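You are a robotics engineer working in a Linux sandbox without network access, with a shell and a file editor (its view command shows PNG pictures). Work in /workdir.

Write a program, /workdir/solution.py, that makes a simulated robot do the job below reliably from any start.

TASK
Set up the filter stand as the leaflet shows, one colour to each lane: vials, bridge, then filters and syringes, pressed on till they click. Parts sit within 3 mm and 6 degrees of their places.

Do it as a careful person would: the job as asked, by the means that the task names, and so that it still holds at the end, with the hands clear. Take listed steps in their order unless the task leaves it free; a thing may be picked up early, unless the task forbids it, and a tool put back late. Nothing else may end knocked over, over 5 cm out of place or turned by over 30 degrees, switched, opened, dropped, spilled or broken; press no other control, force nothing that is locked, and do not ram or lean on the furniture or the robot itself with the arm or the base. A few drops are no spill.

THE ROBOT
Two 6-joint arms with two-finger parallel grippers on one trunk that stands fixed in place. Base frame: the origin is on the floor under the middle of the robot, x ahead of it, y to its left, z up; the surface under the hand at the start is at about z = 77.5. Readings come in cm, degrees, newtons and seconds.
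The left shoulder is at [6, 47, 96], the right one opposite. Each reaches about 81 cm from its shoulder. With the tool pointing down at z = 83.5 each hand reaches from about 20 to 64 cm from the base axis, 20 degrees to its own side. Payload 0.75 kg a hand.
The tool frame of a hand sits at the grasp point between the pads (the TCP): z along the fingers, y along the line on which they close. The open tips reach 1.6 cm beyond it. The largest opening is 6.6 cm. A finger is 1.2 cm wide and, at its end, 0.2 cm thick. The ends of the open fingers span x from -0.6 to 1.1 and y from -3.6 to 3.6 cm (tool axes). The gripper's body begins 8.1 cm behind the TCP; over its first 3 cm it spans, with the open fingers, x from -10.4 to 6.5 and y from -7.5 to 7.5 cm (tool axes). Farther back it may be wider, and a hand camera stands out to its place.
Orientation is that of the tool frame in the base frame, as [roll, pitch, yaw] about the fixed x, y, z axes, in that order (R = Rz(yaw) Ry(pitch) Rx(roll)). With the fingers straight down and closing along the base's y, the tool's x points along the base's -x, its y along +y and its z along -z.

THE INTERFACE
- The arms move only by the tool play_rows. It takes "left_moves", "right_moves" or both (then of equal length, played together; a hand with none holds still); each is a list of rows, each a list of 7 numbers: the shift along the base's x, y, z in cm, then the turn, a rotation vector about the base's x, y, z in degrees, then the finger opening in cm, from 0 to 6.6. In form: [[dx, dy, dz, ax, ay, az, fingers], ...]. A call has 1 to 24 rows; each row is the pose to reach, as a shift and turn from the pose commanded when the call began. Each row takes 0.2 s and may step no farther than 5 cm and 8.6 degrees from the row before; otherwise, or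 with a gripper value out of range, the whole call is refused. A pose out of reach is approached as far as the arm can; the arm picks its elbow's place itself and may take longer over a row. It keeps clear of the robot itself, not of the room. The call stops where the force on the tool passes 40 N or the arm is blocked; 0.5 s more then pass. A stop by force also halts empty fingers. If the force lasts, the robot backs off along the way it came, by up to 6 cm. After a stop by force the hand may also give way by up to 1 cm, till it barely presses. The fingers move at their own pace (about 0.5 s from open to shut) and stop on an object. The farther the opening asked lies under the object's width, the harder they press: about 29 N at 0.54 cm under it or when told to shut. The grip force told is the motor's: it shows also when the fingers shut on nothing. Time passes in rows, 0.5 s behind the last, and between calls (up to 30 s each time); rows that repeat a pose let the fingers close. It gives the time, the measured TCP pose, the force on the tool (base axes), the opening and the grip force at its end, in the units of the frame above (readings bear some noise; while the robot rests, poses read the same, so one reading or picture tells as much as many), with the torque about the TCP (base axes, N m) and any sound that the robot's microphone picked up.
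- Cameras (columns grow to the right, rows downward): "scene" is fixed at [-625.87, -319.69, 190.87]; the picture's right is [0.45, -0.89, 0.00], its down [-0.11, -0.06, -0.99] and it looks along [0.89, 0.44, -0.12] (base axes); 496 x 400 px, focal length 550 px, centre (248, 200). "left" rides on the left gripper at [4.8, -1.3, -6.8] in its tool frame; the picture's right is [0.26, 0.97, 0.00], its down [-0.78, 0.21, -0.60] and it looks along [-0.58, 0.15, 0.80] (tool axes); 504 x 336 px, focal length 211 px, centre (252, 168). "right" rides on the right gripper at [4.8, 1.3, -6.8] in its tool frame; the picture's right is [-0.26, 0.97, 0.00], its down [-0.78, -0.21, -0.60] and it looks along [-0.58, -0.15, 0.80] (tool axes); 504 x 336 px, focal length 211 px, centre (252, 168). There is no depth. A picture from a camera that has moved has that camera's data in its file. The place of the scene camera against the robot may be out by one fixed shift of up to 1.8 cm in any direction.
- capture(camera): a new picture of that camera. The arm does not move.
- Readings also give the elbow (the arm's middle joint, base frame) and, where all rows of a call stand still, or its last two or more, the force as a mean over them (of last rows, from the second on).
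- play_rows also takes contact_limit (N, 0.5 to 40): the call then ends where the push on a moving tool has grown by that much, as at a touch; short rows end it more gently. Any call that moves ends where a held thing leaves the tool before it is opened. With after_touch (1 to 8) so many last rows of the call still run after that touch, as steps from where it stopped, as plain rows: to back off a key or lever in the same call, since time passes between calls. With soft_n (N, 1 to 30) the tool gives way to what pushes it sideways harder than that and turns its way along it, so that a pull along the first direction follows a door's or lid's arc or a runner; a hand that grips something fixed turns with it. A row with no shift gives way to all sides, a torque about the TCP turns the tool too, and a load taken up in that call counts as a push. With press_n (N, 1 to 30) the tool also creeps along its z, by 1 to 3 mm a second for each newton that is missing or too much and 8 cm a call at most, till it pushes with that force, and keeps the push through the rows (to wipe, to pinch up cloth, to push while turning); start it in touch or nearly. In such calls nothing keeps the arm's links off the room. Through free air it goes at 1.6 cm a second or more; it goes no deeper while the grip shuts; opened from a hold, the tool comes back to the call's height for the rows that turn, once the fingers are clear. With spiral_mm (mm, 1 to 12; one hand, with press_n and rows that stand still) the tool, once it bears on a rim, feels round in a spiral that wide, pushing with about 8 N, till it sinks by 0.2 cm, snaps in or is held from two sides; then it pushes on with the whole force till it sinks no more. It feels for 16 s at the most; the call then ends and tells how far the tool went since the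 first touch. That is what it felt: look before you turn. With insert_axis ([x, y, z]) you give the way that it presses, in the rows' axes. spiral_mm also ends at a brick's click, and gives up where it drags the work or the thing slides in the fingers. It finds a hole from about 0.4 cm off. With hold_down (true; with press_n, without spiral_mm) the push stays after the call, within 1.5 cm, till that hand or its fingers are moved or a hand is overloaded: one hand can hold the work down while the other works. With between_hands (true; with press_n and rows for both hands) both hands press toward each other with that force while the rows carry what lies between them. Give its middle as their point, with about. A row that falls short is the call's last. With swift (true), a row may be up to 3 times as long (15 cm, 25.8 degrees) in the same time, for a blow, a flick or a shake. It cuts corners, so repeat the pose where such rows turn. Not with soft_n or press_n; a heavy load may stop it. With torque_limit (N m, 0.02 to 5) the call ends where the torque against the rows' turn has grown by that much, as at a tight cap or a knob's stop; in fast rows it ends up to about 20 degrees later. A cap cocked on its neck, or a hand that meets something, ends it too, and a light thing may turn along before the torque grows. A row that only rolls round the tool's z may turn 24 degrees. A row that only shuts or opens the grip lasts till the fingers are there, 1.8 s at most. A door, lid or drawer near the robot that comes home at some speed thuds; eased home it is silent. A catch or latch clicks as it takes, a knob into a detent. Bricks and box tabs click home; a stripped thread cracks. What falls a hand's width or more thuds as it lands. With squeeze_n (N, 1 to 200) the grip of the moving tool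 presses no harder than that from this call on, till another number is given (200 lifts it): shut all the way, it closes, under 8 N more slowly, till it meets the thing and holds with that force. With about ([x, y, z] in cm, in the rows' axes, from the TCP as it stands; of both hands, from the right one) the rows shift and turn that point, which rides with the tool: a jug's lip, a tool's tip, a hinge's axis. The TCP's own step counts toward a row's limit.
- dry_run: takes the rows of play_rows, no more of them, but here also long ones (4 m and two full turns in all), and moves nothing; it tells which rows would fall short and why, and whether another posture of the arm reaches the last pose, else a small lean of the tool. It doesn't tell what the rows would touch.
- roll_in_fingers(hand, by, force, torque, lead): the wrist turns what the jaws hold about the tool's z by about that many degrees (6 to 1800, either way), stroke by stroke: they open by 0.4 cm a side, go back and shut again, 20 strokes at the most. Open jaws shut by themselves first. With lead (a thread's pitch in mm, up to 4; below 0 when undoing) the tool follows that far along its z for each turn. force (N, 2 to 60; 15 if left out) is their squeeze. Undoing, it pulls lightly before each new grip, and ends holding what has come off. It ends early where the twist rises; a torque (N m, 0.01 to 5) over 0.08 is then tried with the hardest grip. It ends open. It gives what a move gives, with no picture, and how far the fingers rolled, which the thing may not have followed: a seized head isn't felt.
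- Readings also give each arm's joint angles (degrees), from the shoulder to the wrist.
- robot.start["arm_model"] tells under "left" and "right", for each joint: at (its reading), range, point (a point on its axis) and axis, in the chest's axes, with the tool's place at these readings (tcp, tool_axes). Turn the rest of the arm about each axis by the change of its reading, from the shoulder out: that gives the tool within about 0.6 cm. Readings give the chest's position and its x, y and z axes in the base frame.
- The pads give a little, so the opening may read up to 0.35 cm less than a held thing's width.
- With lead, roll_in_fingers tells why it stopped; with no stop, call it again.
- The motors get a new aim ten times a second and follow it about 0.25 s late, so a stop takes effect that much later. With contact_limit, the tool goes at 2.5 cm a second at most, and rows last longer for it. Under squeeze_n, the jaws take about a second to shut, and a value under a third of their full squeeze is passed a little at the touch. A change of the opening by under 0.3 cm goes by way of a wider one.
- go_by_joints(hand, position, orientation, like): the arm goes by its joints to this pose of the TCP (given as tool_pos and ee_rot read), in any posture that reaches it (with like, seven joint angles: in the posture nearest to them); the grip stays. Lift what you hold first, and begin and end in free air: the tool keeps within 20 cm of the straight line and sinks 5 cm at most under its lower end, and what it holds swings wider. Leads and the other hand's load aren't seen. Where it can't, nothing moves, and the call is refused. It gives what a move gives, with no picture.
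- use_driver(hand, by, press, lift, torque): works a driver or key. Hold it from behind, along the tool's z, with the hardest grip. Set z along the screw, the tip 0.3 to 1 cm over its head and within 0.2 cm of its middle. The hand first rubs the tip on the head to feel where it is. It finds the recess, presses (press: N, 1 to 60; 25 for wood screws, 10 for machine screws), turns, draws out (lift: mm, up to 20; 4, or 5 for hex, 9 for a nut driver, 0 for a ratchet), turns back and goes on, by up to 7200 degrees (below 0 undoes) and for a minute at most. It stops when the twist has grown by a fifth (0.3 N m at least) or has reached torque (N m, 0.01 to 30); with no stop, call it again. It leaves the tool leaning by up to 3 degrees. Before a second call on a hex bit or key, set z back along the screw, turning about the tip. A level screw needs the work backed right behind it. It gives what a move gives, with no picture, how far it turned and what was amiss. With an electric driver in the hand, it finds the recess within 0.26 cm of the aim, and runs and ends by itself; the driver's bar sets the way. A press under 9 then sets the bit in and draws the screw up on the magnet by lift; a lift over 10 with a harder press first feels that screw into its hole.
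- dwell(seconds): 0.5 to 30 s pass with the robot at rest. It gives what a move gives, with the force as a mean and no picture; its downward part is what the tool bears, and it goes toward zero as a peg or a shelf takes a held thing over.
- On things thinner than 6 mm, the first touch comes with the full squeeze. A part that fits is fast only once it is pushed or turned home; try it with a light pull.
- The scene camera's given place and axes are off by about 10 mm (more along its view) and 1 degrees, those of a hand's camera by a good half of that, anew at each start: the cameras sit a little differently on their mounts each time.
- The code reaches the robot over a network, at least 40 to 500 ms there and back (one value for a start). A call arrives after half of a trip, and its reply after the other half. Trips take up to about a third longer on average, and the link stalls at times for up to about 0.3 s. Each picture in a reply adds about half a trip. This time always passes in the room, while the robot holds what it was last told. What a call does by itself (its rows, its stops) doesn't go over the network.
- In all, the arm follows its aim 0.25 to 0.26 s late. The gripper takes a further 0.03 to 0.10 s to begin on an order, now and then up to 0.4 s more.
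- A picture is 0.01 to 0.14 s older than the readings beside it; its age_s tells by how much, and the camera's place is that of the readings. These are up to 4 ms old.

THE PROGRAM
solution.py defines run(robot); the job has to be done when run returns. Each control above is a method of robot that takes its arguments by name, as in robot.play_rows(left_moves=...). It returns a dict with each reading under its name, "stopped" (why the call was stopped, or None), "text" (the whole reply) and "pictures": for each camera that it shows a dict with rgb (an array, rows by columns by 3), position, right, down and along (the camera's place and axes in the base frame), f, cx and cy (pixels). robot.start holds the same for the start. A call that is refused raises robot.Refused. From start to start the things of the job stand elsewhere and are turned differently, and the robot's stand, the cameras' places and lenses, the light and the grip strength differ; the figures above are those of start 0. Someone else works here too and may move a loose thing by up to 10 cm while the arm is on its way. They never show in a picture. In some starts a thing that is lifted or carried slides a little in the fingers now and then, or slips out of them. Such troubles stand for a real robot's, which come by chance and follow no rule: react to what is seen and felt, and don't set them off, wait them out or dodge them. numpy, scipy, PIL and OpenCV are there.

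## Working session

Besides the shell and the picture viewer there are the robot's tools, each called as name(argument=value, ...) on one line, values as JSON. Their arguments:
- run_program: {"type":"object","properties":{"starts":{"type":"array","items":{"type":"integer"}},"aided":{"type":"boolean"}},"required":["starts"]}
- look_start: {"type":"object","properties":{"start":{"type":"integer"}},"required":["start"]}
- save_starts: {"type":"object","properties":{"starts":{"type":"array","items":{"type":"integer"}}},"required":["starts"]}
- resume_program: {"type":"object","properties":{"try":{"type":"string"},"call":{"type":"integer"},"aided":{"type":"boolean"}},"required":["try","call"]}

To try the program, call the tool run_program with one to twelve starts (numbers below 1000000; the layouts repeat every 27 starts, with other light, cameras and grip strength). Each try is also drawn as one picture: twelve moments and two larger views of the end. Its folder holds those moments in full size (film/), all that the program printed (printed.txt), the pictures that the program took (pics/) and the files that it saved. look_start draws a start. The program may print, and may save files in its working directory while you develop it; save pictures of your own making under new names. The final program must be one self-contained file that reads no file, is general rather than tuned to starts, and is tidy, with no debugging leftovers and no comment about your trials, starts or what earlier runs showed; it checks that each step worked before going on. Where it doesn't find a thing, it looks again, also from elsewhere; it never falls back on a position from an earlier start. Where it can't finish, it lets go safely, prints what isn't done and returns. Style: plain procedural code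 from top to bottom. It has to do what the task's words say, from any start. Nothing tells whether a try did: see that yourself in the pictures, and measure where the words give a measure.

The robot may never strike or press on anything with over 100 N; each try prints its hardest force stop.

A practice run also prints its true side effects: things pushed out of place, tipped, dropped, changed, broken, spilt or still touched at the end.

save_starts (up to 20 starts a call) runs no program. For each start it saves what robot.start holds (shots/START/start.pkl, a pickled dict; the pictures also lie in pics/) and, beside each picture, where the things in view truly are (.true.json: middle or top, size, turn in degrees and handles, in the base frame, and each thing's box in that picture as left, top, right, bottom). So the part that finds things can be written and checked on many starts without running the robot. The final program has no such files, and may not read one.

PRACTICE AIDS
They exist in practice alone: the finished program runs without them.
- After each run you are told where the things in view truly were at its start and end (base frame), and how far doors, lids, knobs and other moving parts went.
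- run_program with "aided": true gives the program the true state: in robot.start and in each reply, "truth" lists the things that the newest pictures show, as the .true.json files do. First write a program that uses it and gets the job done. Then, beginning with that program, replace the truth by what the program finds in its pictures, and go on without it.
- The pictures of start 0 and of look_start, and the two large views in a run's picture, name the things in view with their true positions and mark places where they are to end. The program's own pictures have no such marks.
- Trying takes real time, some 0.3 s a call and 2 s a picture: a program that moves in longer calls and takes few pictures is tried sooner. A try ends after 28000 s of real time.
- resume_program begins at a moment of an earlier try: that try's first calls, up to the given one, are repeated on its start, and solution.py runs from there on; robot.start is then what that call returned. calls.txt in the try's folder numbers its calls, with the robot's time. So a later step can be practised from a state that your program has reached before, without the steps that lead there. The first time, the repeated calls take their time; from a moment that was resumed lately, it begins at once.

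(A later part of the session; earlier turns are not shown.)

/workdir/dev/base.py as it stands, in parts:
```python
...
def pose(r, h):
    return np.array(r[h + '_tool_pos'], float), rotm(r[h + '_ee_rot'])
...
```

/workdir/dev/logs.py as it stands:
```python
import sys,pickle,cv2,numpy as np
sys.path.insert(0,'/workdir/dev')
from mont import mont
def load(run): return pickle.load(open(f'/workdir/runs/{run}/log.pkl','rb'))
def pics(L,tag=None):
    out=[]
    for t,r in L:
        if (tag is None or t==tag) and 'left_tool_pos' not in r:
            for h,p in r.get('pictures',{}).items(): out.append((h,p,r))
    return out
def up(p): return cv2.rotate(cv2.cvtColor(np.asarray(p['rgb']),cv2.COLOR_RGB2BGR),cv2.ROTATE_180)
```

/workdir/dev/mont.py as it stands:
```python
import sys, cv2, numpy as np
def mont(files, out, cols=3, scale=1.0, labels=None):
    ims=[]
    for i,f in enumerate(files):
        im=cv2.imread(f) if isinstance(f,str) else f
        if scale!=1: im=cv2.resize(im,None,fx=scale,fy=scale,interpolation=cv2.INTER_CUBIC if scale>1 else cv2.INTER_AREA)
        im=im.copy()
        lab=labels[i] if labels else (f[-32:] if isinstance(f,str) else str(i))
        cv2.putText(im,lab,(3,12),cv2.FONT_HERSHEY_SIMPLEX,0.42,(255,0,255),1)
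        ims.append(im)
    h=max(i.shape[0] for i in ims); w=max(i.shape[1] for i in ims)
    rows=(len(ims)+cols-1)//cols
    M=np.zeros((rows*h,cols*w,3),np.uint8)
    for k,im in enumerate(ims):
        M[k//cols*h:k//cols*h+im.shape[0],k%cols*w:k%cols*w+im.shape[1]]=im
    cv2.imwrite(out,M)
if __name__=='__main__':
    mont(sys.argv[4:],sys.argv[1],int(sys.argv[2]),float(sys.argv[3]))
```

```bash
mkdir -p /workdir/src; cd /workdir; cat > src/a_kin.py <<'E'
import numpy as np
import cv2
from scipy.spatial.transform import Rotation as Rot

SIDE = {'left': 1.0, 'right': -1.0}
UPPER, CRANK, FORE, HAND = 30.0, 5.955, 30.0, 19.975
LONG = float(np.hypot(UPPER, CRANK))
LIMITS = np.array([[-170, 170], [-100, 68], [8, 172], [-168, 168], [-100, 121], [-168, 168]])
TABLE = 77.5
UP = np.array([0.0, 0.0, 1.0])
EYE = np.eye(3)


def rz(a):
    c, s = np.cos(np.radians(a)), np.sin(np.radians(a))
    return np.array([[c, -s, 0], [s, c, 0], [0, 0, 1.0]])


def ry(a):
    c, s = np.cos(np.radians(a)), np.sin(np.radians(a))
    return np.array([[c, 0, s], [0, 1.0, 0], [-s, 0, c]])


def turn(v):
    return cv2.Rodrigues(np.radians(np.asarray(v, float)))[0]


def unturn(R):
    return Rot.from_matrix(R).as_rotvec(degrees=True)


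def wrap(a):
    return (a + 180) % 360 - 180


def norm(v):
    return float(np.linalg.norm(v))


def bearing(v):
    return float(np.degrees(np.arctan2(v[1], v[0])))


def shoulder(h):
    return np.array([6.0, 47 * SIDE[h], 96.0])


def tool_rot(az, tilt):
    """Fingers leaning by tilt from straight down toward the bearing az, closing level."""
    return rz(az) @ ry(-tilt) @ np.diag([-1.0, 1.0, -1.0])


def chain(h, q):
    """TCP, tool axes, and the points and axes of the six joints."""
    s = -SIDE[h]
    R0 = rz(s * q[0])
    R1 = R0 @ ry(q[1])
    R2 = R1 @ ry(q[2])
    R3 = R2 @ rz(s * q[3])
    R = R3 @ ry(q[4]) @ rz(s * q[5])
    base = shoulder(h)
    elbow = base + R1 @ [CRANK, 0, UPPER]
    wrist = elbow + FORE * R2[:, 2]
    points = np.array([base, base, elbow, wrist, wrist, wrist])
    axes = np.array([s * UP, R0[:, 1], R0[:, 1], s * R2[:, 2], R3[:, 1], s * R[:, 2]])
    return wrist + HAND * R[:, 2], R, points, axes


def jacobian(h, q):
    """Shift (cm) and turn (degrees) of the tool for a degree of each joint."""
    p, R, points, axes = chain(h, q)
    return np.vstack([np.radians(np.cross(axes, p - points)).T, axes.T])


def joints(h, p, R, like=None):
    s = -SIDE[h]
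    w = p - R[:, 2] * HAND - shoulder(h)
    az = bearing(w)
    bend = np.arccos(np.clip((w @ w - LONG ** 2 - FORE ** 2) / (2 * LONG * FORE), -1, 1))
    crank = np.degrees(np.arctan2(CRANK, UPPER))
    q1 = np.degrees(np.arctan2(np.hypot(w[0], w[1]), w[2])
                    - np.arctan2(FORE * np.sin(bend), LONG + FORE * np.cos(bend))) - crank
    q2 = np.degrees(bend) + crank
    M = (rz(az) @ ry(q1 + q2)).T @ R
    a, c = bearing(M[:, 2]), bearing([-M[2, 0], M[2, 1]])
    b = np.degrees(np.arccos(np.clip(M[2, 2], -1, 1)))
    if abs(s * a - (0 if like is None else like[3])) > abs(s * wrap(a + 180) - (0 if like is None else like[3])):
        a, b, c = wrap(a + 180), -b, wrap(c + 180)
    return np.array([s * az, q1, q2, s * a, b, s * c])


def true_pose(h, q, cal):
    """Where the jaws really are at the joint readings q: offsets, sag, base shift, jaw offset."""
    p, R, points, axes = chain(h, q)
    arm = p - 12 * R[:, 2] - points
    lever = (axes[:, 1] * arm[:, 0] - axes[:, 0] * arm[:, 1]) / [1, 50, 30, 8, 8, 8]
    p, R = chain(h, q + cal[:6] + cal[6:12] * lever)[:2]
    return p + cal[12:15] + R @ cal[15:18], R @ turn(cal[18:21])


def aim(h, p, R, cal, like=None):
    """The joint readings at which the jaws really are at p, R."""
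    a, A = p, R
    for _ in range(4):
        q = joints(h, a, A, like)
        b, B = true_pose(h, q, cal)
        a, A = a + p - b, R @ B.T @ A
    return joints(h, a, A, like)
E
cat > dev/c1.py <<'E'
import sys; sys.path.insert(0,'/workdir/dev')
import pickle, numpy as np
from scipy.optimize import least_squares
import base as B
exec(open('/workdir/src/a_kin.py').read())
np.set_printoptions(precision=3, suppress=True, linewidth=200)
V,par=pickle.load(open('/workdir/dev/ba.pkl','rb'))
FX={('006_start1','left'):[ 0.211,0.171,-0.353,-0.084,0.144,0.297],('006_start1','right'):[-0.021,0.276,-0.226,-0.199,-0.523,1.297],('006_start5','left'):[0.276,-0.16,-0.501,-0.391,0.47,-0.237],('006_start5','right'):[0.122,-0.589,-0.077,-0.712,-0.011,0.278]}
SIG=np.r_[[2.5]*6,[.01,.7,.7,.5,.5,.2],[.6,.6,.4],[.12]*3,[.4]*3]
out={}
for (run,h),x in FX.items():
    rv={'left':[-31.16,-23.97,72.46],'right':[-25.70,-33.38,100.82]}[h]
    Rm0=turn(rv); tm0=np.array([4.75,-1.27*SIDE[h],-6.8]); Rm=turn(x[:3])@Rm0; tm=tm0+x[3:]
    W=[v for v in V if v['run']==run and v['h']==h and v['rms']<.2]
    M=[(B.pose(v['last'],h)[1].T@v['R0'],B.pose(v['last'],h)[1].T@(v['c0']-B.pose(v['last'],h)[0])) for v in W]
    Rg=Rot.from_matrix([m[0] for m in M]).mean().as_matrix(); tg=np.median([m[1] for m in M],0)
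    for v in W:
        R=v['R0']@Rg.T; v['q']=joints(h,v['c0']-R@tg,R)
    def res(c,raw=False):
        o=[]
        for v in W:
            p,R=true_pose(h,v['q'],c); o.append(np.r_[p+R@tm-v['c'],unturn(R@Rm@v['R'].T)])
        if raw: return np.array(o)
        return np.r_[(np.array(o)/[.04,.04,.04,.1,.1,.1]).ravel(),c/SIG]
    c=least_squares(res,np.zeros(21)).x
    print(run,h,res(c,True).std(0),c)
    if run=='006_start5' and h=='right':
        for v,r in zip(W,res(c,True)): print(v['q'],r)
    out[run,h]=dict(cal=c,cam=(tm,Rm),given=(tg,Rg))
pickle.dump(out,open('/workdir/dev/c1.pkl','wb'))
E
python dev/c1.py
```

```text
006_start1 left [0.022 0.024 0.024 0.061 0.045 0.043] [ 1.386  0.18   0.031 -2.857  0.068  0.835 -0.     0.03   0.116  0.027 -0.038 -0.     0.67   0.073  0.275  0.104 -0.077  0.013  0.182  0.094 -0.021]
006_start1 right [0.033 0.02  0.025 0.06  0.076 0.04 ] [ 0.274  0.927 -0.04  -1.605 -1.831 -1.935  0.    -0.052 -0.093  0.123  0.105 -0.    -0.713  0.352  0.717  0.09  -0.017 -0.006 -0.119 -0.049 -0.05 ]
006_start5 left [0.029 0.019 0.054 0.063 0.053 0.036] [ 1.105  0.161 -0.312 -2.705 -2.39  -1.66  -0.     0.179 -0.145  0.136  0.236  0.    -0.787 -0.019  0.253  0.021  0.033  0.051  0.413  0.208  0.042]
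006_start5 right [0.088 0.052 0.078 0.136 0.307 0.07 ] [-2.101 -0.522 -0.848  6.51   1.152 -1.987  0.     0.534  0.355 -0.181 -0.09  -0.     0.164 -0.346  0.096  0.106  0.01  -0.103 -0.491  0.083 -0.051]
[ 46.248  26.684  78.454   9.666  65.682 -38.548] [ 0.031  0.007  0.096 -0.124  0.016 -0.021]
[ 59.262  16.024  98.507 -20.007  43.279  40.944] [-0.024 -0.032 -0.067 -0.04  -0.169  0.01 ]
[ 51.693  30.349  77.433 -11.684  51.441  25.496] [ 0.319 -0.158  0.075  0.45   1.132  0.049]
[ 44.934  18.731  93.341   5.983  48.603 -16.735] [-0.035 -0.015  0.112 -0.009 -0.117 -0.106]
[51.141 39.467 56.704 -0.955 76.554  6.94 ] [-0.038 -0.023 -0.028  0.132 -0.077  0.082]
[53.747 18.914 92.515  1.586 46.673 -1.395] [-0.004 -0.034 -0.04   0.005 -0.099 -0.018]
[ 62.669  25.159  86.372 -23.255  52.474  59.569] [-0.008  0.029 -0.084 -0.111 -0.11  -0.04 ]
[51.106 27.255 77.189 -6.773 61.117 21.223] [-0.069  0.017  0.009  0.071 -0.129 -0.007]
[ 58.3    24.35   86.467 -11.361  57.506  33.691] [-0.049  0.05  -0.063 -0.043 -0.174 -0.086]
[50.993 37.85  50.338  0.25  84.944  6.909] [-0.067  0.069  0.005 -0.014 -0.069  0.184]
[53.908 23.101 88.03  -2.574 55.27   9.372] [-0.02   0.005 -0.008  0.024 -0.104 -0.052]
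[57.74  30.606 63.58  -1.558 78.174 12.351] [-0.043  0.066 -0.084 -0.015  0.028  0.083]
[ 66.467  17.711  98.791 -25.425  49.181  57.62 ] [-0.041 -0.001 -0.151 -0.053 -0.279 -0.03 ]
[ 47.694  39.604  54.876   3.428  80.63  -20.7  ] [ 0.001  0.041  0.059 -0.08   0.036  0.039]
[ 46.217  19.057  92.217  10.495  58.655 -41.839] [ 0.036  0.012  0.137 -0.168  0.011 -0.046]
[ 50.278  12.768 103.166   6.954  38.715  -9.18 ] [ 0.011 -0.031  0.031 -0.04  -0.147 -0.026]
```

```bash
cd /workdir; cat > dev/x_base.py <<'E'

import pickle, time
np.set_printoptions(precision=2, suppress=True, linewidth=200)
LOG = []
G = {}
C1 = pickle.load(open('/workdir/dev/c1.pkl', 'rb'))
def pose(r, h):
    return np.array(r[h + '_tool_pos'], float), Rot.from_euler('xyz', r[h + '_ee_rot'], degrees=True).as_matrix()
def keep(tag, r):
    r = dict(r)
    if 'left_tool_pos' in r:
        G['r'] = {k: v for k, v in r.items() if k not in ('pictures', 'truth', 'text')}
        for h in SIDE:
            G[h]['q'] = joints(h, *pose(r, h), np.array(r[h + '_joint angles'])[[0, 1, 3, 4, 5, 6]])
    r['G'] = pickle.loads(pickle.dumps(G))
    LOG.append((tag, r))
    return r
def begin(robot, run='006_start1', resume=None):
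    global RB
    RB = robot
    if resume:
        L = pickle.load(open(f'/workdir/runs/{resume[0]}/log.pkl', 'rb'))
        G.update([r for t, r in L if r['G']['n'] == resume[1]][-1]['G'])
    else:
        G['n'] = 0
        for h in SIDE:
            G[h] = dict(cmd=pose(robot.start, h), op=6.6, lead=np.zeros(6), **C1[run, h])
    keep('start', robot.start)
def call(name, tag='', **kw):
    t = time.time(); r = dict(getattr(RB, name)(**kw)); G['n'] += 1; r['call'] = (name, kw); r['real'] = time.time() - t
    return r
def now(h):
    return true_pose(h, G[h]['q'], G[h]['cal'])
def rows(h, qs, tag='', **kw):
    A = G[h]; p0, R0 = A['cmd']; P = [chain(h, q)[:2] for q in qs]
    rr = [[float(v) for v in (*(p - p0), *unturn(R @ R0.T), A['op'])] for p, R in P]
    r = call('play_rows', **{h + '_moves': rr}, **kw)
    A['cmd'] = P[-1]
    if r['stopped']:
        print(tag, 'STOPPED', r['stopped']); A['cmd'] = pose(r, h)
    return keep(tag, r)
def qcmd(h):
    return joints(h, *G[h]['cmd'], G[h]['q'])
def byjoints(h, p, R, tag=''):
    q = aim(h, np.array(p, float), R, G[h]['cal']); a, A = chain(h, q)[:2]
    e = Rot.from_matrix(A).as_euler('xyz', degrees=True)
    r = call('go_by_joints', hand=h, position=[float(v) for v in a], orientation=[float(v) for v in e], like=[float(v) for v in (*q[:2], 0, *q[2:])])
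    G[h]['cmd'] = (a, A); q0 = G[h]['q']; r = keep(tag, r)
    print(G['n'], tag, 'byjoints t', r['time_s'], 'real %.1f' % r['real'], r['stopped'], 'dq', G[h]['q'] - q, 'moved', q - q0)
    return r
def cap(h, tag=''):
    return keep(tag, call('capture', camera=h))
def save():
    pickle.dump(LOG, open('log.pkl', 'wb'))
SAG = np.array([0, .8, .3, 0, 0, 0]); BAND = np.array([.2, 1.1, .45, .25, .25, .25])
def line(h, p, R=None, step=2.0, tag='', hold=1, gain=1.0, **kw):
    A = G[h]; p0, R0 = now(h); p = np.array(p, float); R = R0 if R is None else R
    rv = unturn(R @ R0.T); n = max(1, int(np.ceil(max(norm(p - p0) / step, norm(rv) / 5))))
    q = A['q']; qs = []; lead = np.clip((qcmd(h) - q + SAG) / BAND, -1, 1)
    for k in range(1, n + 1):
        q1 = aim(h, p0 + (p - p0) * k / n, turn(rv * k / n) @ R0, A['cal'], q)
        lead = np.clip(lead + (q1 - q) / .04, -1, 1); q = q1
        qs.append(q - SAG + gain * lead * BAND)
    qs += [qs[-1]] * hold; q0 = A['q']
    for i in range(0, len(qs), 24):
        r = rows(h, qs[i:i + 24], tag, **kw)
        if r['stopped']: break
    a, B = now(h)
    print(G['n'], tag, 't', r['time_s'], 'err', a - p, unturn(B @ R.T), 'want dq', q - q0, 'got', A['q'] - q0, 'q-qc', A['q'] - qcmd(h), 'F', r[h + '_wrist_force'])
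    return r
def grip(h, op, tag='', **kw):
    G[h]['op'] = op; r = rows(h, [qcmd(h)] * 3, tag, **kw)
    print(G['n'], tag, 'grip', r[h + '_opening'], r[h + '_finger_force']); return r
E
cat > dev/x1.py <<'E'
def run(robot):
    begin(robot)
    try:
        h = 'right'
        for p, az, tilt in (([42, -28, 92], 20, 45), ([52.9, -1.4, 95], 45, 45)):
            p = np.array(p, float); R = tool_rot(az, tilt)
            r = byjoints(h, p, R); print(r['text'])
            line(h, p + [0, 0, -3], R, 1.0, 'down')
            p = p + [0, 0, -3]
            for k in range(3): line(h, p, R, tag='again')
            for d in ([.2, 0, 0], [0, .2, 0], [-.3, 0, 0], [0, -.3, 0], [0, 0, -.3], [0, 0, .3], [0, 0, -1], [0, 0, -1]):
                p = p + d
                line(h, p, R, tag=str(d)); line(h, p, R, tag='  again')
            for k in range(3):
                r = keep('', call('dwell', seconds=4)); print('dwell', now(h)[0] - p, G[h]['q'] - qcmd(h))
    finally:
        save()
E
cat src/a_kin.py dev/x_base.py dev/x1.py > solution.py
```

```text
(no output)
```

run_program(starts=[1], aided=true)

```text
start 1: the program ran to its end; ended at 83 s after 48 calls; force stops 0; side effects: none; picture: runs/007_start1/film.png
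truly, at the start (base frame, cm): filter stand middle [52.9, -1.4, 82.5], turned -89.0 degrees; port bridge middle [40.9, -3.4, 79.3], turned 91.0 degrees; collecting vial middle [65.3, -8.8, 80.3], turned 138.0 degrees; collecting vial middle [37.9, 39.5, 80.3], turned 170.0 degrees; collecting vial middle [63.8, 10.1, 80.3], turned -159.0 degrees; collecting vial middle [34.5, 2.4, 80.3], turned 142.0 degrees; disc filter middle [42.2, -28.1, 79.9], turned -109.0 degrees; sample syringe middle [53.7, -37.3, 84.4], turned -117.0 degrees; disc filter middle [38.9, -37.9, 79.9], turned -109.0 degrees; sample syringe middle [56.1, -32.6, 84.4], turned -117.0 degrees; disc filter middle [43.8, -23.2, 79.9], turned -109.0 degrees; sample syringe middle [60.8, -23.4, 84.4], turned -117.0 degrees; disc filter middle [40.5, -33.0, 79.9], turned -109.0 degrees; sample syringe middle [58.5, -28.0, 84.4], turned -117.0 degrees; filter block middle [41.4, -30.6, 78.5], turned -109.0 degrees; vial tray middle [49.0, 27.0, 78.1], turned -90.0 degrees
truly, at the end (base frame, cm): filter stand middle [52.9, -1.4, 82.5], turned -89.0 degrees; port bridge middle [40.9, -3.4, 79.3], turned 91.0 degrees; collecting vial middle [65.3, -8.8, 80.3], turned 138.0 degrees; collecting vial middle [37.9, 39.5, 80.3], turned 170.0 degrees; collecting vial middle [63.8, 10.1, 80.3], turned -159.0 degrees; collecting vial middle [34.5, 2.4, 80.3], turned 142.0 degrees; disc filter middle [43.8, -23.2, 79.9], turned -109.0 degrees; sample syringe middle [60.8, -23.4, 84.4], turned -117.0 degrees; syringe block middle [57.3, -30.3, 79.9], turned -117.0 degrees; vial tray middle [49.0, 27.0, 78.1], turned -90.0 degrees; filter block middle [41.4, -30.6, 78.5], turned -109.0 degrees; filter leaflet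 middle [81.2, 19.8, 90.8], turned -102.0 degrees
0.88  0.1 ] want dq [-0.16 -1.12  0.12  0.51  0.06 -0.39] got [-0.21 -0.12  0.25  0.53  0.28 -0.6 ] q-qc [ 0.15  2.9  -0.02 -0.24  0.01  0.04] F [7.9, 8.3, -4.7]
36 [0, -0.3, 0] t 57.7 err [-0.01 -0.15 -1.22] [-0.87  1.02  0.09] want dq [-0.19 -1.42  0.64  0.42 -0.56 -0.36] got [-0.34 -0.28  0.38  0.88 -0.08 -0.89] q-qc [ 0.05  3.04 -0.41  0.21  0.72 -0.28] F [13.7, 14.3, -1.7]
37   again t 58.9 err [-0.1  -0.15 -1.29] [-0.91  0.98  0.04] want dq [ 0.15 -1.14  0.26 -0.46 -0.47  0.53] got [ 0.09 -0.08  0.29 -0.32 -0.22  0.35] q-qc [-0.26  2.96 -0.12  0.39  0.51 -0.44] F [14.4, 11.9, -1.7]
38 [0, 0, -0.3] t 60.1 err [-0.1  -0.15 -1.  ] [-0.78  0.83  0.04] want dq [ 0.06 -0.83  0.17 -0.09 -0.68  0.14] got [ 0.   -0.06  0.23  0.04 -0.37 -0.05] q-qc [-0.26  2.67 -0.1   0.38  0.57 -0.44] F [13.1, 10.9, -1.2]
39   again t 61.3 err [-0.08 -0.06 -0.88] [-0.57  0.48 -0.01] want dq [ 0.06 -0.77 -0.05 -0.13 -0.32  0.19] got [ 0.1  -0.07  0.08 -0.35 -0.41  0.36] q-qc [-0.16  2.6   0.63  0.03  0.15 -0.07] F [-1.3, -2.5, -5.2]
40 [0, 0, 0.3] t 62.4 err [-0.11 -0.06 -1.13] [-0.77  0.7   0.08] want dq [-0.04 -0.93 -0.33  0.18  0.52 -0.13] got [-0.01  0.02 -0.28  0.11  0.57 -0.14] q-qc [ 0.1   2.85  0.8  -0.32 -0.2   0.23] F [-1.5, -1.3, -6.8]
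41   again t 63.6 err [-0.03 -0.1  -0.99] [-0.66  0.67  0.13] want dq [-0.04 -0.95 -0.05  0.07 -0.05  0.02] got [-0.12 -0.09 -0.07  0.39  0.07 -0.44] q-qc [ 0.11  2.76  0.72  0.07  0.22 -0.33] F [-2.9, -1.8, -6.5]
42 [0, 0, -1] t 64.8 err [-0.16 -0.03 -0.33] [-0.41  0.09  0.08] want dq [ 0.09 -0.1   0.67 -0.16 -1.52  0.29] got [ 0.23 -0.01  1.02 -0.69 -1.62  0.64] q-qc [-0.06  1.98  0.2  -0.27  0.15  0.1 ] F [11.0, 9.3, 0.4]
43   again t 65.9 err [-0.05 -0.06 -0.18] [0.   0.46 0.1 ] want dq [-0.14 -0.08 -0.35  0.52  0.1  -0.35] got [-0.26  0.01 -0.31  1.43  0.31 -1.11] q-qc [ 0.08  1.99  0.79  0.66 -0.03 -0.51] F [-5.1, -2.5, -3.8]
44 [0, 0, -1] t 67.1 err [-0.21 -0.12 -0.95] [-0.62  0.45  0.18] want dq [ 0.12  0.71  0.53 -0.74 -1.59  0.58] got [ 0.17  1.26  1.1  -0.74 -1.96  0.38] q-qc [-0.14  0.24  0.42  0.25 -0.12 -0.45] F [-2.2, -2.8, 1.6]
45   again t 68.3 err [-0.18 -0.14 -0.95] [-0.76  0.84 -0.09] want dq [-0.06 -0.54 -0.57 -0.    0.37  0.2 ] got [-0.02  0.13 -0.43 -0.24  0.68  0.53] q-qc [0.18 2.57 0.89 0.02 0.06 0.08] F [2.0, 2.1, -4.7]
dwell [-0.1  -0.1  -0.68] [ 0.18  2.43  0.75 -0.18  0.04  0.33]
dwell [-0.02 -0.08 -0.46] [ 0.14  2.33  0.58 -0.14  0.12  0.26]
dwell [-0.01 -0.08 -0.28] [ 0.14  2.14  0.66 -0.14  0.03  0.24]
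```

```bash
cd /workdir; cut -c1-215 runs/007_start1/printed.txt | head -62
```

```text
1  byjoints t 2.6 real 1.7 None dq [ 0.02  1.58  0.06 -1.28 -0.07  1.53] moved [-19.69  -8.38  59.57 -72.52 -89.49  33.5 ]
time_s: 2.6
left_tool_pos: [28.0, 7.6, 106.68]
left_ee_rot: [179.3, -0.3, 180.0]
left_wrist_force: [-0.7, 2.8, -2.0]
left_wrist_torque: [-0.21, -0.05, -0.02]
left_opening: 6.6
left_finger_force: 0.0
left_joint angles: [60.8, 19.7, 0.0, 61.9, 0.0, 99.2, 60.7]
left_elbow: [13.7, 33.3, 122.19]
right_tool_pos: [42.83, -29.16, 90.67]
right_ee_rot: [178.4, 43.8, -165.4]
right_wrist_force: [8.7, 6.4, -2.3]
right_wrist_torque: [-0.11, 0.05, -0.26]
right_opening: 6.6
right_finger_force: 0.1
right_joint angles: [30.4, -0.2, 0.0, 134.4, -73.0, 9.7, 84.2]
right_elbow: [10.99, -44.01, 125.99]
chest position: [-0.01, 0.0, 95.99]
chest axes: [[1.0, 0.0, 0.0], [0.0, 1.0, 0.0], [0.0, 0.0, 1.0]]
2 down t 4.0 err [-0.06 -0.02 -0.34] [ 0.02  0.4  -0.09] want dq [ -0.02   3.36   1.74 -45.43   1.08  45.64] got [ -0.06   3.83   1.8  -46.84   1.07  47.25] q-qc [ 0.06  0.17 -0.09 -1.16 -0.26  1.36] F [1.1, -0.1, 2
3 again t 5.2 err [-0.05  0.19  0.13] [ 0.21 -0.23 -0.07] want dq [ 0.04 -0.47 -0.06  1.41  0.01 -1.61] got [ 0.44 -0.61 -0.06  1.71  0.31 -1.51] q-qc [0.25 1.76 0.63 0.05 0.05 0.35] F [3.2, 1.2, -4.3]
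4 again t 6.3 err [-0.09  0.02 -0.27] [-0.3   0.37  0.37] want dq [-0.4   0.14 -0.01 -0.3  -0.3  -0.1 ] got [-0.42  0.46  0.01 -0.49 -0.54 -0.25] q-qc [0.18 0.02 0.73 0.05 0.01 0.1 ] F [-6.2, -5.7, 1.2]
5 again t 7.5 err [0.08 0.11 0.39] [ 0.65 -0.39 -0.25] want dq [ 0.02 -0.32 -0.01  0.2   0.24  0.15] got [ 0.06 -0.78 -0.07 -0.43  0.24  1.24] q-qc [ 0.15  1.43  0.7  -0.88 -0.25  0.85] F [2.9, 3.6, -3.9]
6 [0.2, 0, 0] t 8.8 err [-0.05 -0.04 -0.16] [-0.07  0.38 -0.2 ] want dq [-0.26  0.72 -0.3   0.6  -0.17 -1.24] got [-0.25  0.88 -0.35  2.4  -0.27 -2.81] q-qc [ 0.21 -0.14  0.7   1.55  0.15 -1.33] F [-7.4, -1.9, 1.9]
7   again t 9.9 err [ 0.1  -0.15  0.2 ] [ 0.24 -0.03 -0.39] want dq [-0.01 -0.16  0.05 -1.8   0.1   1.58] got [-0.28 -0.48 -0.01 -0.56 -0.08  0.53] q-qc [-0.07  1.58  0.13  1.49 -0.43 -1.29] F [5.1, 3.7, -3.3]
8 [0, 0.2, 0] t 11.1 err [-0.02 -0.13 -0.23] [-0.12  0.21  0.01] want dq [ 0.63  0.46 -0.15  0.14  0.34 -0.08] got [ 0.42  0.73 -0.03 -1.35  0.29  1.26] q-qc [-0.41 -0.03  0.88 -1.74 -0.3   1.57] F [-7.2, -5.0, 2.9]
9   again t 12.3 err [ 0.01 -0.04  0.04] [ 0.15  0.04 -0.16] want dq [ 0.21 -0.27 -0.13  1.49  0.05 -1.34] got [ 0.13 -0.35 -0.11  1.57 -0.02 -1.26] q-qc [-0.29  1.82  0.76 -0.17 -0.32  0.32] F [-0.3, 0.1, -5.2]
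10 [-0.3, 0, 0] t 13.5 err [-0.06  0.11  0.06] [ 0.28 -0.29 -0.1 ] want dq [ 0.41 -0.29  0.52 -0.07  0.33  0.16] got [ 0.68 -0.35  0.71 -1.9   0.74  2.37] q-qc [ 0.07  1.84  0.04 -1.58  0.16  1.95] F [8.9, 5.2, -3.4
11   again t 14.6 err [-0.03 -0.05 -0.05] [ 0.2   0.02 -0.01] want dq [-0.27  0.06 -0.19  1.83 -0.41 -2.2 ] got [-0.42  0.07  0.   -0.41 -0.46  0.08] q-qc [ 0.05  0.11  0.94 -2.49  0.21  2.53] F [-7.9, -3.2, 2.1]
12 [0, -0.3, 0] t 15.8 err [-0.16 -0.06  0.04] [0.11 0.1  0.12] want dq [-0.4  -0.23  0.13  0.2  -0.21 -0.63] got [-0.46 -0.57  0.44 -0.31 -0.42 -0.16] q-qc [ 0.14  1.56  0.16 -0.76  0.03  0.72] F [8.4, 6.9, -2.8]
13   again t 17.0 err [-0.1  -0.1  -0.12] [-0.13  0.22  0.01] want dq [ 0.06  0.34 -0.31  0.51  0.22 -0.47] got [-0.02  0.33 -0.14  0.72  0.12 -0.75] q-qc [-0.25 -0.31  0.93 -0.04 -0.35 -0.03] F [-8.4, -3.8, 1.4]
14 [0, 0, -0.3] t 18.1 err [-0.11 -0.05 -0.15] [-0.17  0.57  0.16] want dq [ 0.08  0.54 -0.03 -3.76  0.47  3.88] got [-0.05  0.58 -0.08 -1.82 -0.1   1.77] q-qc [-0.33 -0.26  0.7   2.19 -0.83 -2.35] F [-6.9, -4.6, 3.
15   again t 19.4 err [-0.02 -0.01 -0.05] [0.1  0.2  0.14] want dq [ 0.13 -0.04  0.05 -1.94  0.58  2.1 ] got [-0.03 -0.02  0.05 -2.77  0.24  2.82] q-qc [-0.36  0.75  0.19 -0.57 -0.58  0.47] F [6.9, 2.7, -2.8]
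16 [0, 0, 0.3] t 20.5 err [-0.02 -0.03  0.31] [ 0.34 -0.26 -0.04] want dq [ 0.16 -0.55 -0.15  4.38 -0.04 -4.32] got [ 0.06 -1.13  0.01  4.02 -0.19 -3.9 ] q-qc [-0.29  1.32  0.91 -0.6  -0.13  0.67] F [0.7, 2.5, -5.2]
17   again t 21.9 err [ 0.   -0.01  0.  ] [ 0.13 -0.06  0.2 ] want dq [ 0.09  0.58 -0.16  0.35  0.15 -0.42] got [-0.06  0.56 -0.07 -1.88  0.    1.61] q-qc [-0.36 -0.32  0.84 -2.48 -0.4   2.28] F [-4.0, -1.8, 2.9]
18 [0, 0, -1] t 23.1 err [-0.18 -0.08 -0.11] [ 0.03  0.44 -0.06] want dq [ 0.16  1.82  0.36 -8.51  1.51  8.86] got [ 0.11  1.71  0.58 -7.97  1.21  8.47] q-qc [-0.25 -0.41  0.06  0.79 -0.56 -0.64] F [2.4, -0.7, 3.7]
19   again t 24.2 err [-0.15 -0.03 -0.13] [-0.1   0.39  0.  ] want dq [ 0.05  0.11 -0.21 -0.54  0.31  0.39] got [ 0.08  0.11 -0.1   0.42  0.07 -0.49] q-qc [-0.17 -0.3   0.86  1.21 -0.49 -1.13] F [-6.9, -5.2, 3.5]
20 [0, 0, -1] t 25.4 err [-0.07 -0.04 -0.16] [-0.17  0.24 -0.11] want dq [-0.03  1.86  0.27 -8.92  1.87  8.99] got [ 0.03  2.03  0.31 -8.13  1.89  8.31] q-qc [ 0.07 -0.13 -0.1   1.05 -0.23 -0.93] F [4.1, -0.4, 4.2]
21   again t 26.6 err [ 0.09 -0.08  0.23] [ 0.1  -0.29  0.02] want dq [-0.07 -0.17 -0.05 -0.8  -0.02  0.68] got [-0.29 -0.5  -0.03 -1.31 -0.09  0.96] q-qc [-0.02  1.57  0.44 -0.26 -0.15  0.03] F [2.7, 4.1, -5.5]
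dwell [ 0.14 -0.1   0.33] [-0.1   1.41  0.41 -0.29 -0.25  0.04]
dwell [ 0.17 -0.08  0.42] [-0.1   1.31  0.36 -0.2  -0.28 -0.01]
dwell [ 0.19 -0.08  0.47] [-0.11  1.26  0.36 -0.29 -0.24  0.06]
25  byjoints t 44.6 real 4.0 None dq [-0.17  0.49  0.69 -0.11  0.24  0.24] moved [  12.99   29.92  -68.42  143.1    17.82 -151.92]
time_s: 44.6
left_tool_pos: [28.0, 7.62, 106.67]
left_ee_rot: [179.2, -0.3, 180.0]
left_wrist_force: [0.0, -0.1, -0.4]
left_wrist_torque: [-0.04, 0.01, 0.0]
left_opening: 6.6
left_finger_force: 0.1
left_joint angles: [60.8, 19.7, 0.0, 61.8, -0.1, 99.3, 60.7]
left_elbow: [13.7, 33.3, 122.19]
right_tool_pos: [53.2, -2.4, 93.68]
right_ee_rot: [176.0, 42.4, -140.2]
right_wrist_force: [-12.6, -12.0, -1.2]
right_wrist_torque: [0.14, -0.23, -0.02]
right_opening: 6.6
right_finger_force: 0.1
right_joint angles: [42.8, 36.4, 0.0, 69.5, 3.9, 31.8, -1.1]
right_elbow: [22.6, -31.7, 116.6]
chest position: [-0.01, 0.0, 95.99]
```

```bash
cd /workdir; cut -c1-235 runs/007_start1/printed.txt | sed -n 63,80p
```

```text
chest axes: [[1.0, 0.0, 0.0], [0.0, 1.0, 0.0], [0.0, 0.0, 1.0]]
26 down t 46.0 err [-0.19  0.06 -0.84] [-0.53  0.64  0.11] want dq [ 0.17  1.5   1.72  0.48 -4.64 -0.65] got [ 0.32  2.21  1.71  0.5  -4.51 -0.6 ] q-qc [-0.05  0.41 -0.16 -0.24  0.38  0.31] F [3.5, 2.3, 5.5]
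27 again t 47.2 err [-0.22 -0.24 -1.1 ] [-0.78  0.83  0.04] want dq [-0.15 -0.71  0.01 -0.01 -0.13 -0.06] got [-0.19 -0.17  0.68  0.12 -0.21 -0.24] q-qc [ 0.16  2.45  0.52 -0.03  0.17  0.07] F [13.8, 13.7, -2.0]
28 again t 48.3 err [-0.16 -0.21 -0.95] [-0.85  0.78  0.16] want dq [ 0.04 -0.55 -0.67 -0.13  0.08  0.18] got [-0.03  0.01 -0.32  0.07  0.33 -0.22] q-qc [-0.11  2.45  1.1   0.45 -0.   -0.65] F [-1.1, -2.3, -6.1]
29 again t 49.5 err [-0.13  0.06 -0.57] [-0.57  0.47 -0.03] want dq [ 0.07 -0.55 -0.35 -0.2  -0.25  0.4 ] got [ 0.24  0.   -0.58 -0.71  0.15  0.94] q-qc [-0.03  2.45  0.52 -0.26  0.65  0.3 ] F [0.5, -1.0, -4.1]
30 [0.2, 0, 0] t 50.7 err [ 0.05 -0.07 -0.22] [-0.26  0.09  0.05] want dq [-0.32 -0.25 -0.32  0.73 -0.14 -0.85] got [-0.4  -0.03 -0.41  0.71 -0.03 -1.01] q-qc [ 0.13  2.12  0.66 -0.27  0.37  0.09] F [-5.0, -3.2, -4.9]
31   again t 51.9 err [-0.1   0.07 -0.2 ] [-0.15  0.19  0.09] want dq [ 0.07 -0.22  0.09  0.02 -0.12  0.16] got [ 0.18 -0.04  0.05  0.02 -0.02  0.18] q-qc [-0.1   2.08 -0.19 -0.25  0.35 -0.23] F [10.0, 8.6, 0.2]
32 [0, 0.2, 0] t 53.0 err [-0.19 -0.04 -0.97] [-0.88  0.6   0.12] want dq [ 0.06  0.11 -0.48 -0.29  0.13  0.36] got [ 0.2   0.84 -0.38 -0.7   0.33  0.58] q-qc [-0.06  0.44  0.85 -0.16 -0.04 -0.02] F [-11.1, -12.3, 0.5]
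33   again t 54.2 err [ 0.01 -0.08 -0.74] [-0.36  0.54  0.06] want dq [-0.14 -0.74 -0.1   0.41 -0.21 -0.23] got [-0.26 -0.08 -0.11  0.87 -0.21 -0.69] q-qc [ 0.08  2.56  0.74  0.21  0.25 -0.21] F [-2.1, -1.2, -4.9]
34 [-0.3, 0, 0] t 55.4 err [-0.1   0.05 -1.18] [-0.8   0.53  0.05] want dq [ 0.35 -1.1   0.83 -0.8  -0.38  0.92] got [ 0.5   0.01  0.71 -1.31 -0.44  1.31] q-qc [-0.04  3.02 -0.27 -0.26  0.19  0.14] F [10.1, 9.3, -3.7]
35   again t 56.6 err [-0.11 -0.18 -1.29] [-1.02  0.88  0.1 ] want dq [-0.16 -1.12  0.12  0.51  0.06 -0.39] got [-0.21 -0.12  0.25  0.53  0.28 -0.6 ] q-qc [ 0.15  2.9  -0.02 -0.24  0.01  0.04] F [7.9, 8.3, -4.7]
36 [0, -0.3, 0] t 57.7 err [-0.01 -0.15 -1.22] [-0.87  1.02  0.09] want dq [-0.19 -1.42  0.64  0.42 -0.56 -0.36] got [-0.34 -0.28  0.38  0.88 -0.08 -0.89] q-qc [ 0.05  3.04 -0.41  0.21  0.72 -0.28] F [13.7, 14.3, -1.7]
37   again t 58.9 err [-0.1  -0.15 -1.29] [-0.91  0.98  0.04] want dq [ 0.15 -1.14  0.26 -0.46 -0.47  0.53] got [ 0.09 -0.08  0.29 -0.32 -0.22  0.35] q-qc [-0.26  2.96 -0.12  0.39  0.51 -0.44] F [14.4, 11.9, -1.7]
38 [0, 0, -0.3] t 60.1 err [-0.1  -0.15 -1.  ] [-0.78  0.83  0.04] want dq [ 0.06 -0.83  0.17 -0.09 -0.68  0.14] got [ 0.   -0.06  0.23  0.04 -0.37 -0.05] q-qc [-0.26  2.67 -0.1   0.38  0.57 -0.44] F [13.1, 10.9, -1.2]
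39   again t 61.3 err [-0.08 -0.06 -0.88] [-0.57  0.48 -0.01] want dq [ 0.06 -0.77 -0.05 -0.13 -0.32  0.19] got [ 0.1  -0.07  0.08 -0.35 -0.41  0.36] q-qc [-0.16  2.6   0.63  0.03  0.15 -0.07] F [-1.3, -2.5, -5.2]
40 [0, 0, 0.3] t 62.4 err [-0.11 -0.06 -1.13] [-0.77  0.7   0.08] want dq [-0.04 -0.93 -0.33  0.18  0.52 -0.13] got [-0.01  0.02 -0.28  0.11  0.57 -0.14] q-qc [ 0.1   2.85  0.8  -0.32 -0.2   0.23] F [-1.5, -1.3, -6.8]
41   again t 63.6 err [-0.03 -0.1  -0.99] [-0.66  0.67  0.13] want dq [-0.04 -0.95 -0.05  0.07 -0.05  0.02] got [-0.12 -0.09 -0.07  0.39  0.07 -0.44] q-qc [ 0.11  2.76  0.72  0.07  0.22 -0.33] F [-2.9, -1.8, -6.5]
42 [0, 0, -1] t 64.8 err [-0.16 -0.03 -0.33] [-0.41  0.09  0.08] want dq [ 0.09 -0.1   0.67 -0.16 -1.52  0.29] got [ 0.23 -0.01  1.02 -0.69 -1.62  0.64] q-qc [-0.06  1.98  0.2  -0.27  0.15  0.1 ] F [11.0, 9.3, 0.4]
```

```bash
cd /workdir; python - <<'E'
s=open('dev/x_base.py').read()
i=s.index('SAG = np.array')
s=s[:i]+'''def edges(h, q):
    p, R, P, X = chain(h, q); r = np.hypot(*(p - 12 * R[:, 2] - P[0])[:2])
    lo = np.array([-.2, -.15 + .02 * (r - 33), -.1, -.25, -.25, -.25]); hi = np.array([.2, 1.5 + .066 * (r - 33), .8, .25, .25, .25])
    return (lo + hi) / 2, (hi - lo) / 2
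def line(h, p, R=None, step=2.0, tag='', hold=1, gain=1.0, start=None, quiet=False, **kw):
    A = G[h]; p0, R0 = now(h); p = np.array(p, float); R = R0 if R is None else R
    rv = unturn(R @ R0.T); n = max(1, int(np.ceil(max(norm(p - p0) / step, norm(rv) / 5))))
    q = A['q']; qs = []; sag, band = edges(h, q); lead = np.clip((qcmd(h) - q + sag) / band, -1, 1)
    for k in range(1, n + 1):
        q1 = aim(h, p0 + (p - p0) * k / n, turn(rv * k / n) @ R0, A['cal'], q)
        lead = np.clip(lead + (q1 - q) / .06, -1, 1); q = q1; sag, band = edges(h, q)
        qs.append(q - sag + gain * lead * band)
    if norm(chain(h, qs[0])[0] - A['cmd'][0]) > 4.5 or norm(unturn(chain(h, qs[0])[1] @ A['cmd'][1].T)) > 8: qs.insert(0, (qs[0] + qcmd(h)) / 2)
    qs += [qs[-1]] * hold; q0 = A['q']
    for i in range(0, len(qs), 24):
        r = rows(h, qs[i:i + 24], tag, **kw)
        if r['stopped']: break
    a, B = now(h)
    if not quiet: print(G['n'], tag, 't', r['time_s'], 'err', a - p, unturn(B @ R.T), 'q-qc', A['q'] - qcmd(h), 'F', r[h + '_wrist_force'], extra(r))
    return r
def extra(r):
    return [l for l in r['text'].split('\\n') if not l.startswith(('left_', 'right_', 'chest', 'time_s')) and 'joints allow' not in l]
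def settle(h, p, R, tag='', tol=.06, n=4):
    for k in range(n):
        e = now(h)[0] - p
        if norm(e[:2]) < tol and abs(e[2]) < .25: break
        line(h, p, R, tag=tag + ' settle', gain=.8, quiet=True)
    print(G['n'], tag, 'settled', k, now(h)[0] - p, unturn(now(h)[1] @ R.T))
def grip(h, op, tag='', **kw):
    G[h]['op'] = op; q = G[h]['q']; r = rows(h, [qcmd(h)] * 3, tag, **kw)
    print(G['n'], tag, 'grip', r[h + '_opening'], r[h + '_finger_force'], extra(r)); return r
def pick(h, c, az, tilt, op, depth=.6, tag='', **kw):
    R = tool_rot(az, tilt); p = np.array(c) - R @ [.25, 0, depth]
    G[h]['op'] = op
    byjoints(h, p - 5 * R[:, 2] + [0, 0, 5], R, tag)
    line(h, p - 4 * R[:, 2] + [0, 0, 1.5], R, tag=tag); cap(h, 'pre')
    line(h, p - 1 * R[:, 2] + [0, 0, .6], R, 1., tag=tag); line(h, p, R, .5, tag=tag); settle(h, p, R, tag, .1, 2); cap(h, 'at')
    grip(h, 0., tag, **kw); cap(h, 'shut')
    return p, R
def observe(h, target, az, tilt, dist):
    R = tool_rot(az, tilt); tm, Rm = G[h]['cam']; c = np.array(target) - dist * (R @ Rm)[:, 2] 
    return c - R @ tm, R
'''
open('dev/x_base.py','w').write(s)
E
cat > dev/x2.py <<'E'
def run(robot):
    begin(robot)
    try:
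        h = 'right'
        M = np.array([40., -8, 98])
        p, R = pick(h, [43.8, -23.2, 80.15], -19, 35, 4.3, tag='filter')
        line(h, p + [0, 0, 7], R, tag='lift'); cap(h, 'held')
        RM = tool_rot(50, 35); byjoints(h, M + [0, 0, 2], RM); line(h, M, RM); cap(h, 'held')
        for az, tilt, d in ((-50, 54, 15), (-50, 75, 15), (-50, 20, 16)):
            a, A = observe('left', M - [0, 0, 1], az, tilt, d)
            byjoints('left', a, A); cap('left', 'side')
        byjoints('left', [30, 20, 105], tool_rot(-45, 30))
        byjoints(h, p + [0, 0, 6], R); line(h, p + [0, 0, 2.5], R); settle(h, p + [0, 0, 2.2], R); cap(h, 'over')
        line(h, p + [0, 0, .8], R, .4, 'in'); line(h, p, R, .4, 'in'); cap(h, 'in')
        grip(h, 4.3); line(h, p - 4 * R[:, 2] + [0, 0, 2], R); cap(h, 'after')
        line(h, p + [-4, 0, 12], R)
        R = tool_rot(-10, 68); c = np.array([60.8, -23.4, 84.2]); p = c - R @ [.25, 0, .5]; G[h]['op'] = 3.
        byjoints(h, p + [-7, 1, 9], R); line(h, p - 5 * R[:, 2] + [0, 0, 2], R); cap(h, 'pre')
        line(h, p - 1 * R[:, 2] + [0, 0, .6], R, 1.); line(h, p, R, .5); settle(h, p, R, '', .1, 2); cap(h, 'at')
        grip(h, 0.); cap(h, 'shut')
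        line(h, p + [0, 0, 13], R, tag='lift'); cap(h, 'held')
        RM = tool_rot(50, 68); M = M + [0, 0, 3]; byjoints(h, M + [0, 0, 2], RM); line(h, M, RM); cap(h, 'held')
        for az, tilt, d, dz in ((-50, 54, 17, 0), (-50, 54, 13, -4), (-50, 75, 14, -4)):
            a, A = observe('left', M + [0, 0, dz], az, tilt, d)
            byjoints('left', a, A); cap('left', 'side')
    finally:
        save()
E
cat src/a_kin.py dev/x_base.py dev/x2.py > solution.py
```

```text
(no output)
```

run_program(starts=[1], aided=true)

```text
start 1: the program crashed; ended at 24 s after 20 calls; force stops 0; side effects: fs filter green is still touched; picture: runs/008_start1/film.png
truly, at the start (base frame, cm): filter stand middle [52.9, -1.4, 82.5], turned -89.0 degrees; port bridge middle [40.9, -3.4, 79.3], turned 91.0 degrees; collecting vial middle [65.3, -8.8, 80.3], turned 138.0 degrees; collecting vial middle [37.9, 39.5, 80.3], turned 170.0 degrees; collecting vial middle [63.8, 10.1, 80.3], turned -159.0 degrees; collecting vial middle [34.5, 2.4, 80.3], turned 142.0 degrees; disc filter middle [42.2, -28.1, 79.9], turned -109.0 degrees; sample syringe middle [53.7, -37.3, 84.4], turned -117.0 degrees; disc filter middle [38.9, -37.9, 79.9], turned -109.0 degrees; sample syringe middle [56.1, -32.6, 84.4], turned -117.0 degrees; disc filter middle [43.8, -23.2, 79.9], turned -109.0 degrees; sample syringe middle [60.8, -23.4, 84.4], turned -117.0 degrees; disc filter middle [40.5, -33.0, 79.9], turned -109.0 degrees; sample syringe middle [58.5, -28.0, 84.4], turned -117.0 degrees; filter block middle [41.4, -30.6, 78.5], turned -109.0 degrees; vial tray middle [49.0, 27.0, 78.1], turned -90.0 degrees
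truly, at the end (base frame, cm): filter stand middle [52.9, -1.4, 82.5], turned -89.0 degrees; port bridge middle [40.9, -3.4, 79.3], turned 91.0 degrees; collecting vial middle [65.3, -8.8, 80.3], turned 138.0 degrees; collecting vial middle [37.9, 39.5, 80.3], turned 170.0 degrees; collecting vial middle [63.8, 10.1, 80.3], turned -159.0 degrees; collecting vial middle [34.5, 2.4, 80.3], turned 142.0 degrees; sample syringe middle [53.7, -37.3, 84.4], turned -117.0 degrees; sample syringe middle [56.1, -32.6, 84.4], turned -117.0 degrees; disc filter middle [39.8, -8.3, 96.4], turned -40.0 degrees; sample syringe middle [60.8, -23.4, 84.4], turned -117.0 degrees; sample syringe middle [58.5, -28.0, 84.4], turned -117.0 degrees; filter block middle [41.4, -30.5, 78.5], turned -109.0 degrees; syringe block middle [57.3, -30.3, 79.9], turned -117.0 degrees; vial tray middle [49.0, 27.0, 78.1], turned -90.0 degrees
1 filter byjoints t 1.8 real 1.9 None dq [ 0.08  0.13 -0.3   0.78  0.38 -0.59] moved [ -1.81   7.51  36.8  -43.47 -48.85  48.76]
2 filter t 3.4 err [-0.17 -0.01 -0.1 ] [-0.03  0.25 -0.14] q-qc [ 0.33 -0.01  0.03  0.55  0.34 -0.24] F [0.2, 2.9, 4.2] []
4 filter t 5.6 err [-0.08  0.14 -0.11] [-0.01  0.38 -0.17] q-qc [ 0.33  0.24  0.43  1.05  0.49 -0.76] F [-8.0, -6.0, 3.3] []
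5 filter t 7.2 err [0.1  0.42 0.67] [ 0.28 -0.79  0.38] q-qc [ 0.63 -0.67  0.57 -0.    0.59 -0.18] F [-11.6, -3.7, 14.5] []
7 filter settled 1 [0.12 0.4  0.65] [ 0.05 -0.7   0.81]
9 filter grip 3.18 20.1 []
11 lift t 13.7 err [-0.1  -0.06 -0.19] [ 0.23  0.32 -0.05] q-qc [ 0.08  2.03  1.06  0.06 -0.61  0.18] F [-0.4, -0.8, -7.0] []
13  byjoints t 16.3 real 3.5 None dq [ 0.04  1.4   0.91 -0.09 -0.03  0.03] moved [  3.15  -7.74 -15.03  48.84  -5.66 -99.75]
14  t 17.5 err [-0.06 -0.09 -0.06] [ 0.04  0.16 -0.01] q-qc [0.1  2.15 0.16 0.03 0.2  0.05] F [9.8, 10.0, -0.3] []
16  byjoints t 20.5 real 3.8 None dq [-0.17  0.83 -0.21  1.19  0.53 -0.64] moved [  2.94  -0.72  36.12 -49.92 -83.63  -0.85]
18  byjoints t 23.5 real 4.0 None dq [-0.11  0.25 -0.13 -0.01  0.32  0.16] moved [  1.21   5.08  11.55  81.97 -48.89 -82.11]
Traceback (most recent call last):
  File "solution.py", line 215, in run
    byjoints('left', a, A); cap('left', 'side')
    ~~~~~~~~^^^^^^^^^^^^^^
  File "solution.py", line 155, in byjoints
    r = call('go_by_joints', hand=h, position=[float(v) for v in a], orientation=[float(v) for v in e], like=[float(v) for v in (*q[:2], 0, *q[2:])])
  File "solution.py", line 138, in call
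    t = time.time(); r = dict(getattr(RB, name)(**kw)); G['n'] += 1; r['call'] = (name, kw); r['real'] = time.time() - t
                              ~~~~~~~~~~~~~~~~~^^^^^^
Refused: it found no way there; nothing moved
```

```bash
cd /workdir; cat > dev/show.py <<'E'
import sys; sys.path.insert(0,'/workdir/dev')
from logs import *
import glob
run=glob.glob('/workdir/runs/'+sys.argv[1]+'*')[0].split('/')[-1]
L=load(run); P=[(t,h,p,r['G']['n']) for t,r in L[1:] if 'left_tool_pos' not in r for h,p in r.get('pictures',{}).items()]
cols=int(sys.argv[2]); sc=float(sys.argv[3])
if len(sys.argv)>4: P=[x for x in P if str(x[3]) in sys.argv[4].split(',')]
crop=[int(v) for v in sys.argv[5].split(',')] if len(sys.argv)>5 else [0,0,504,336]
mont([up(p)[crop[1]:crop[3],crop[0]:crop[2]] for t,h,p,n in P],'/workdir/view/a.png',cols,sc,[f'{n} {h} {t}' for t,h,p,n in P])
E
python dev/show.py 008 3 1
```

```text
(no output)
```

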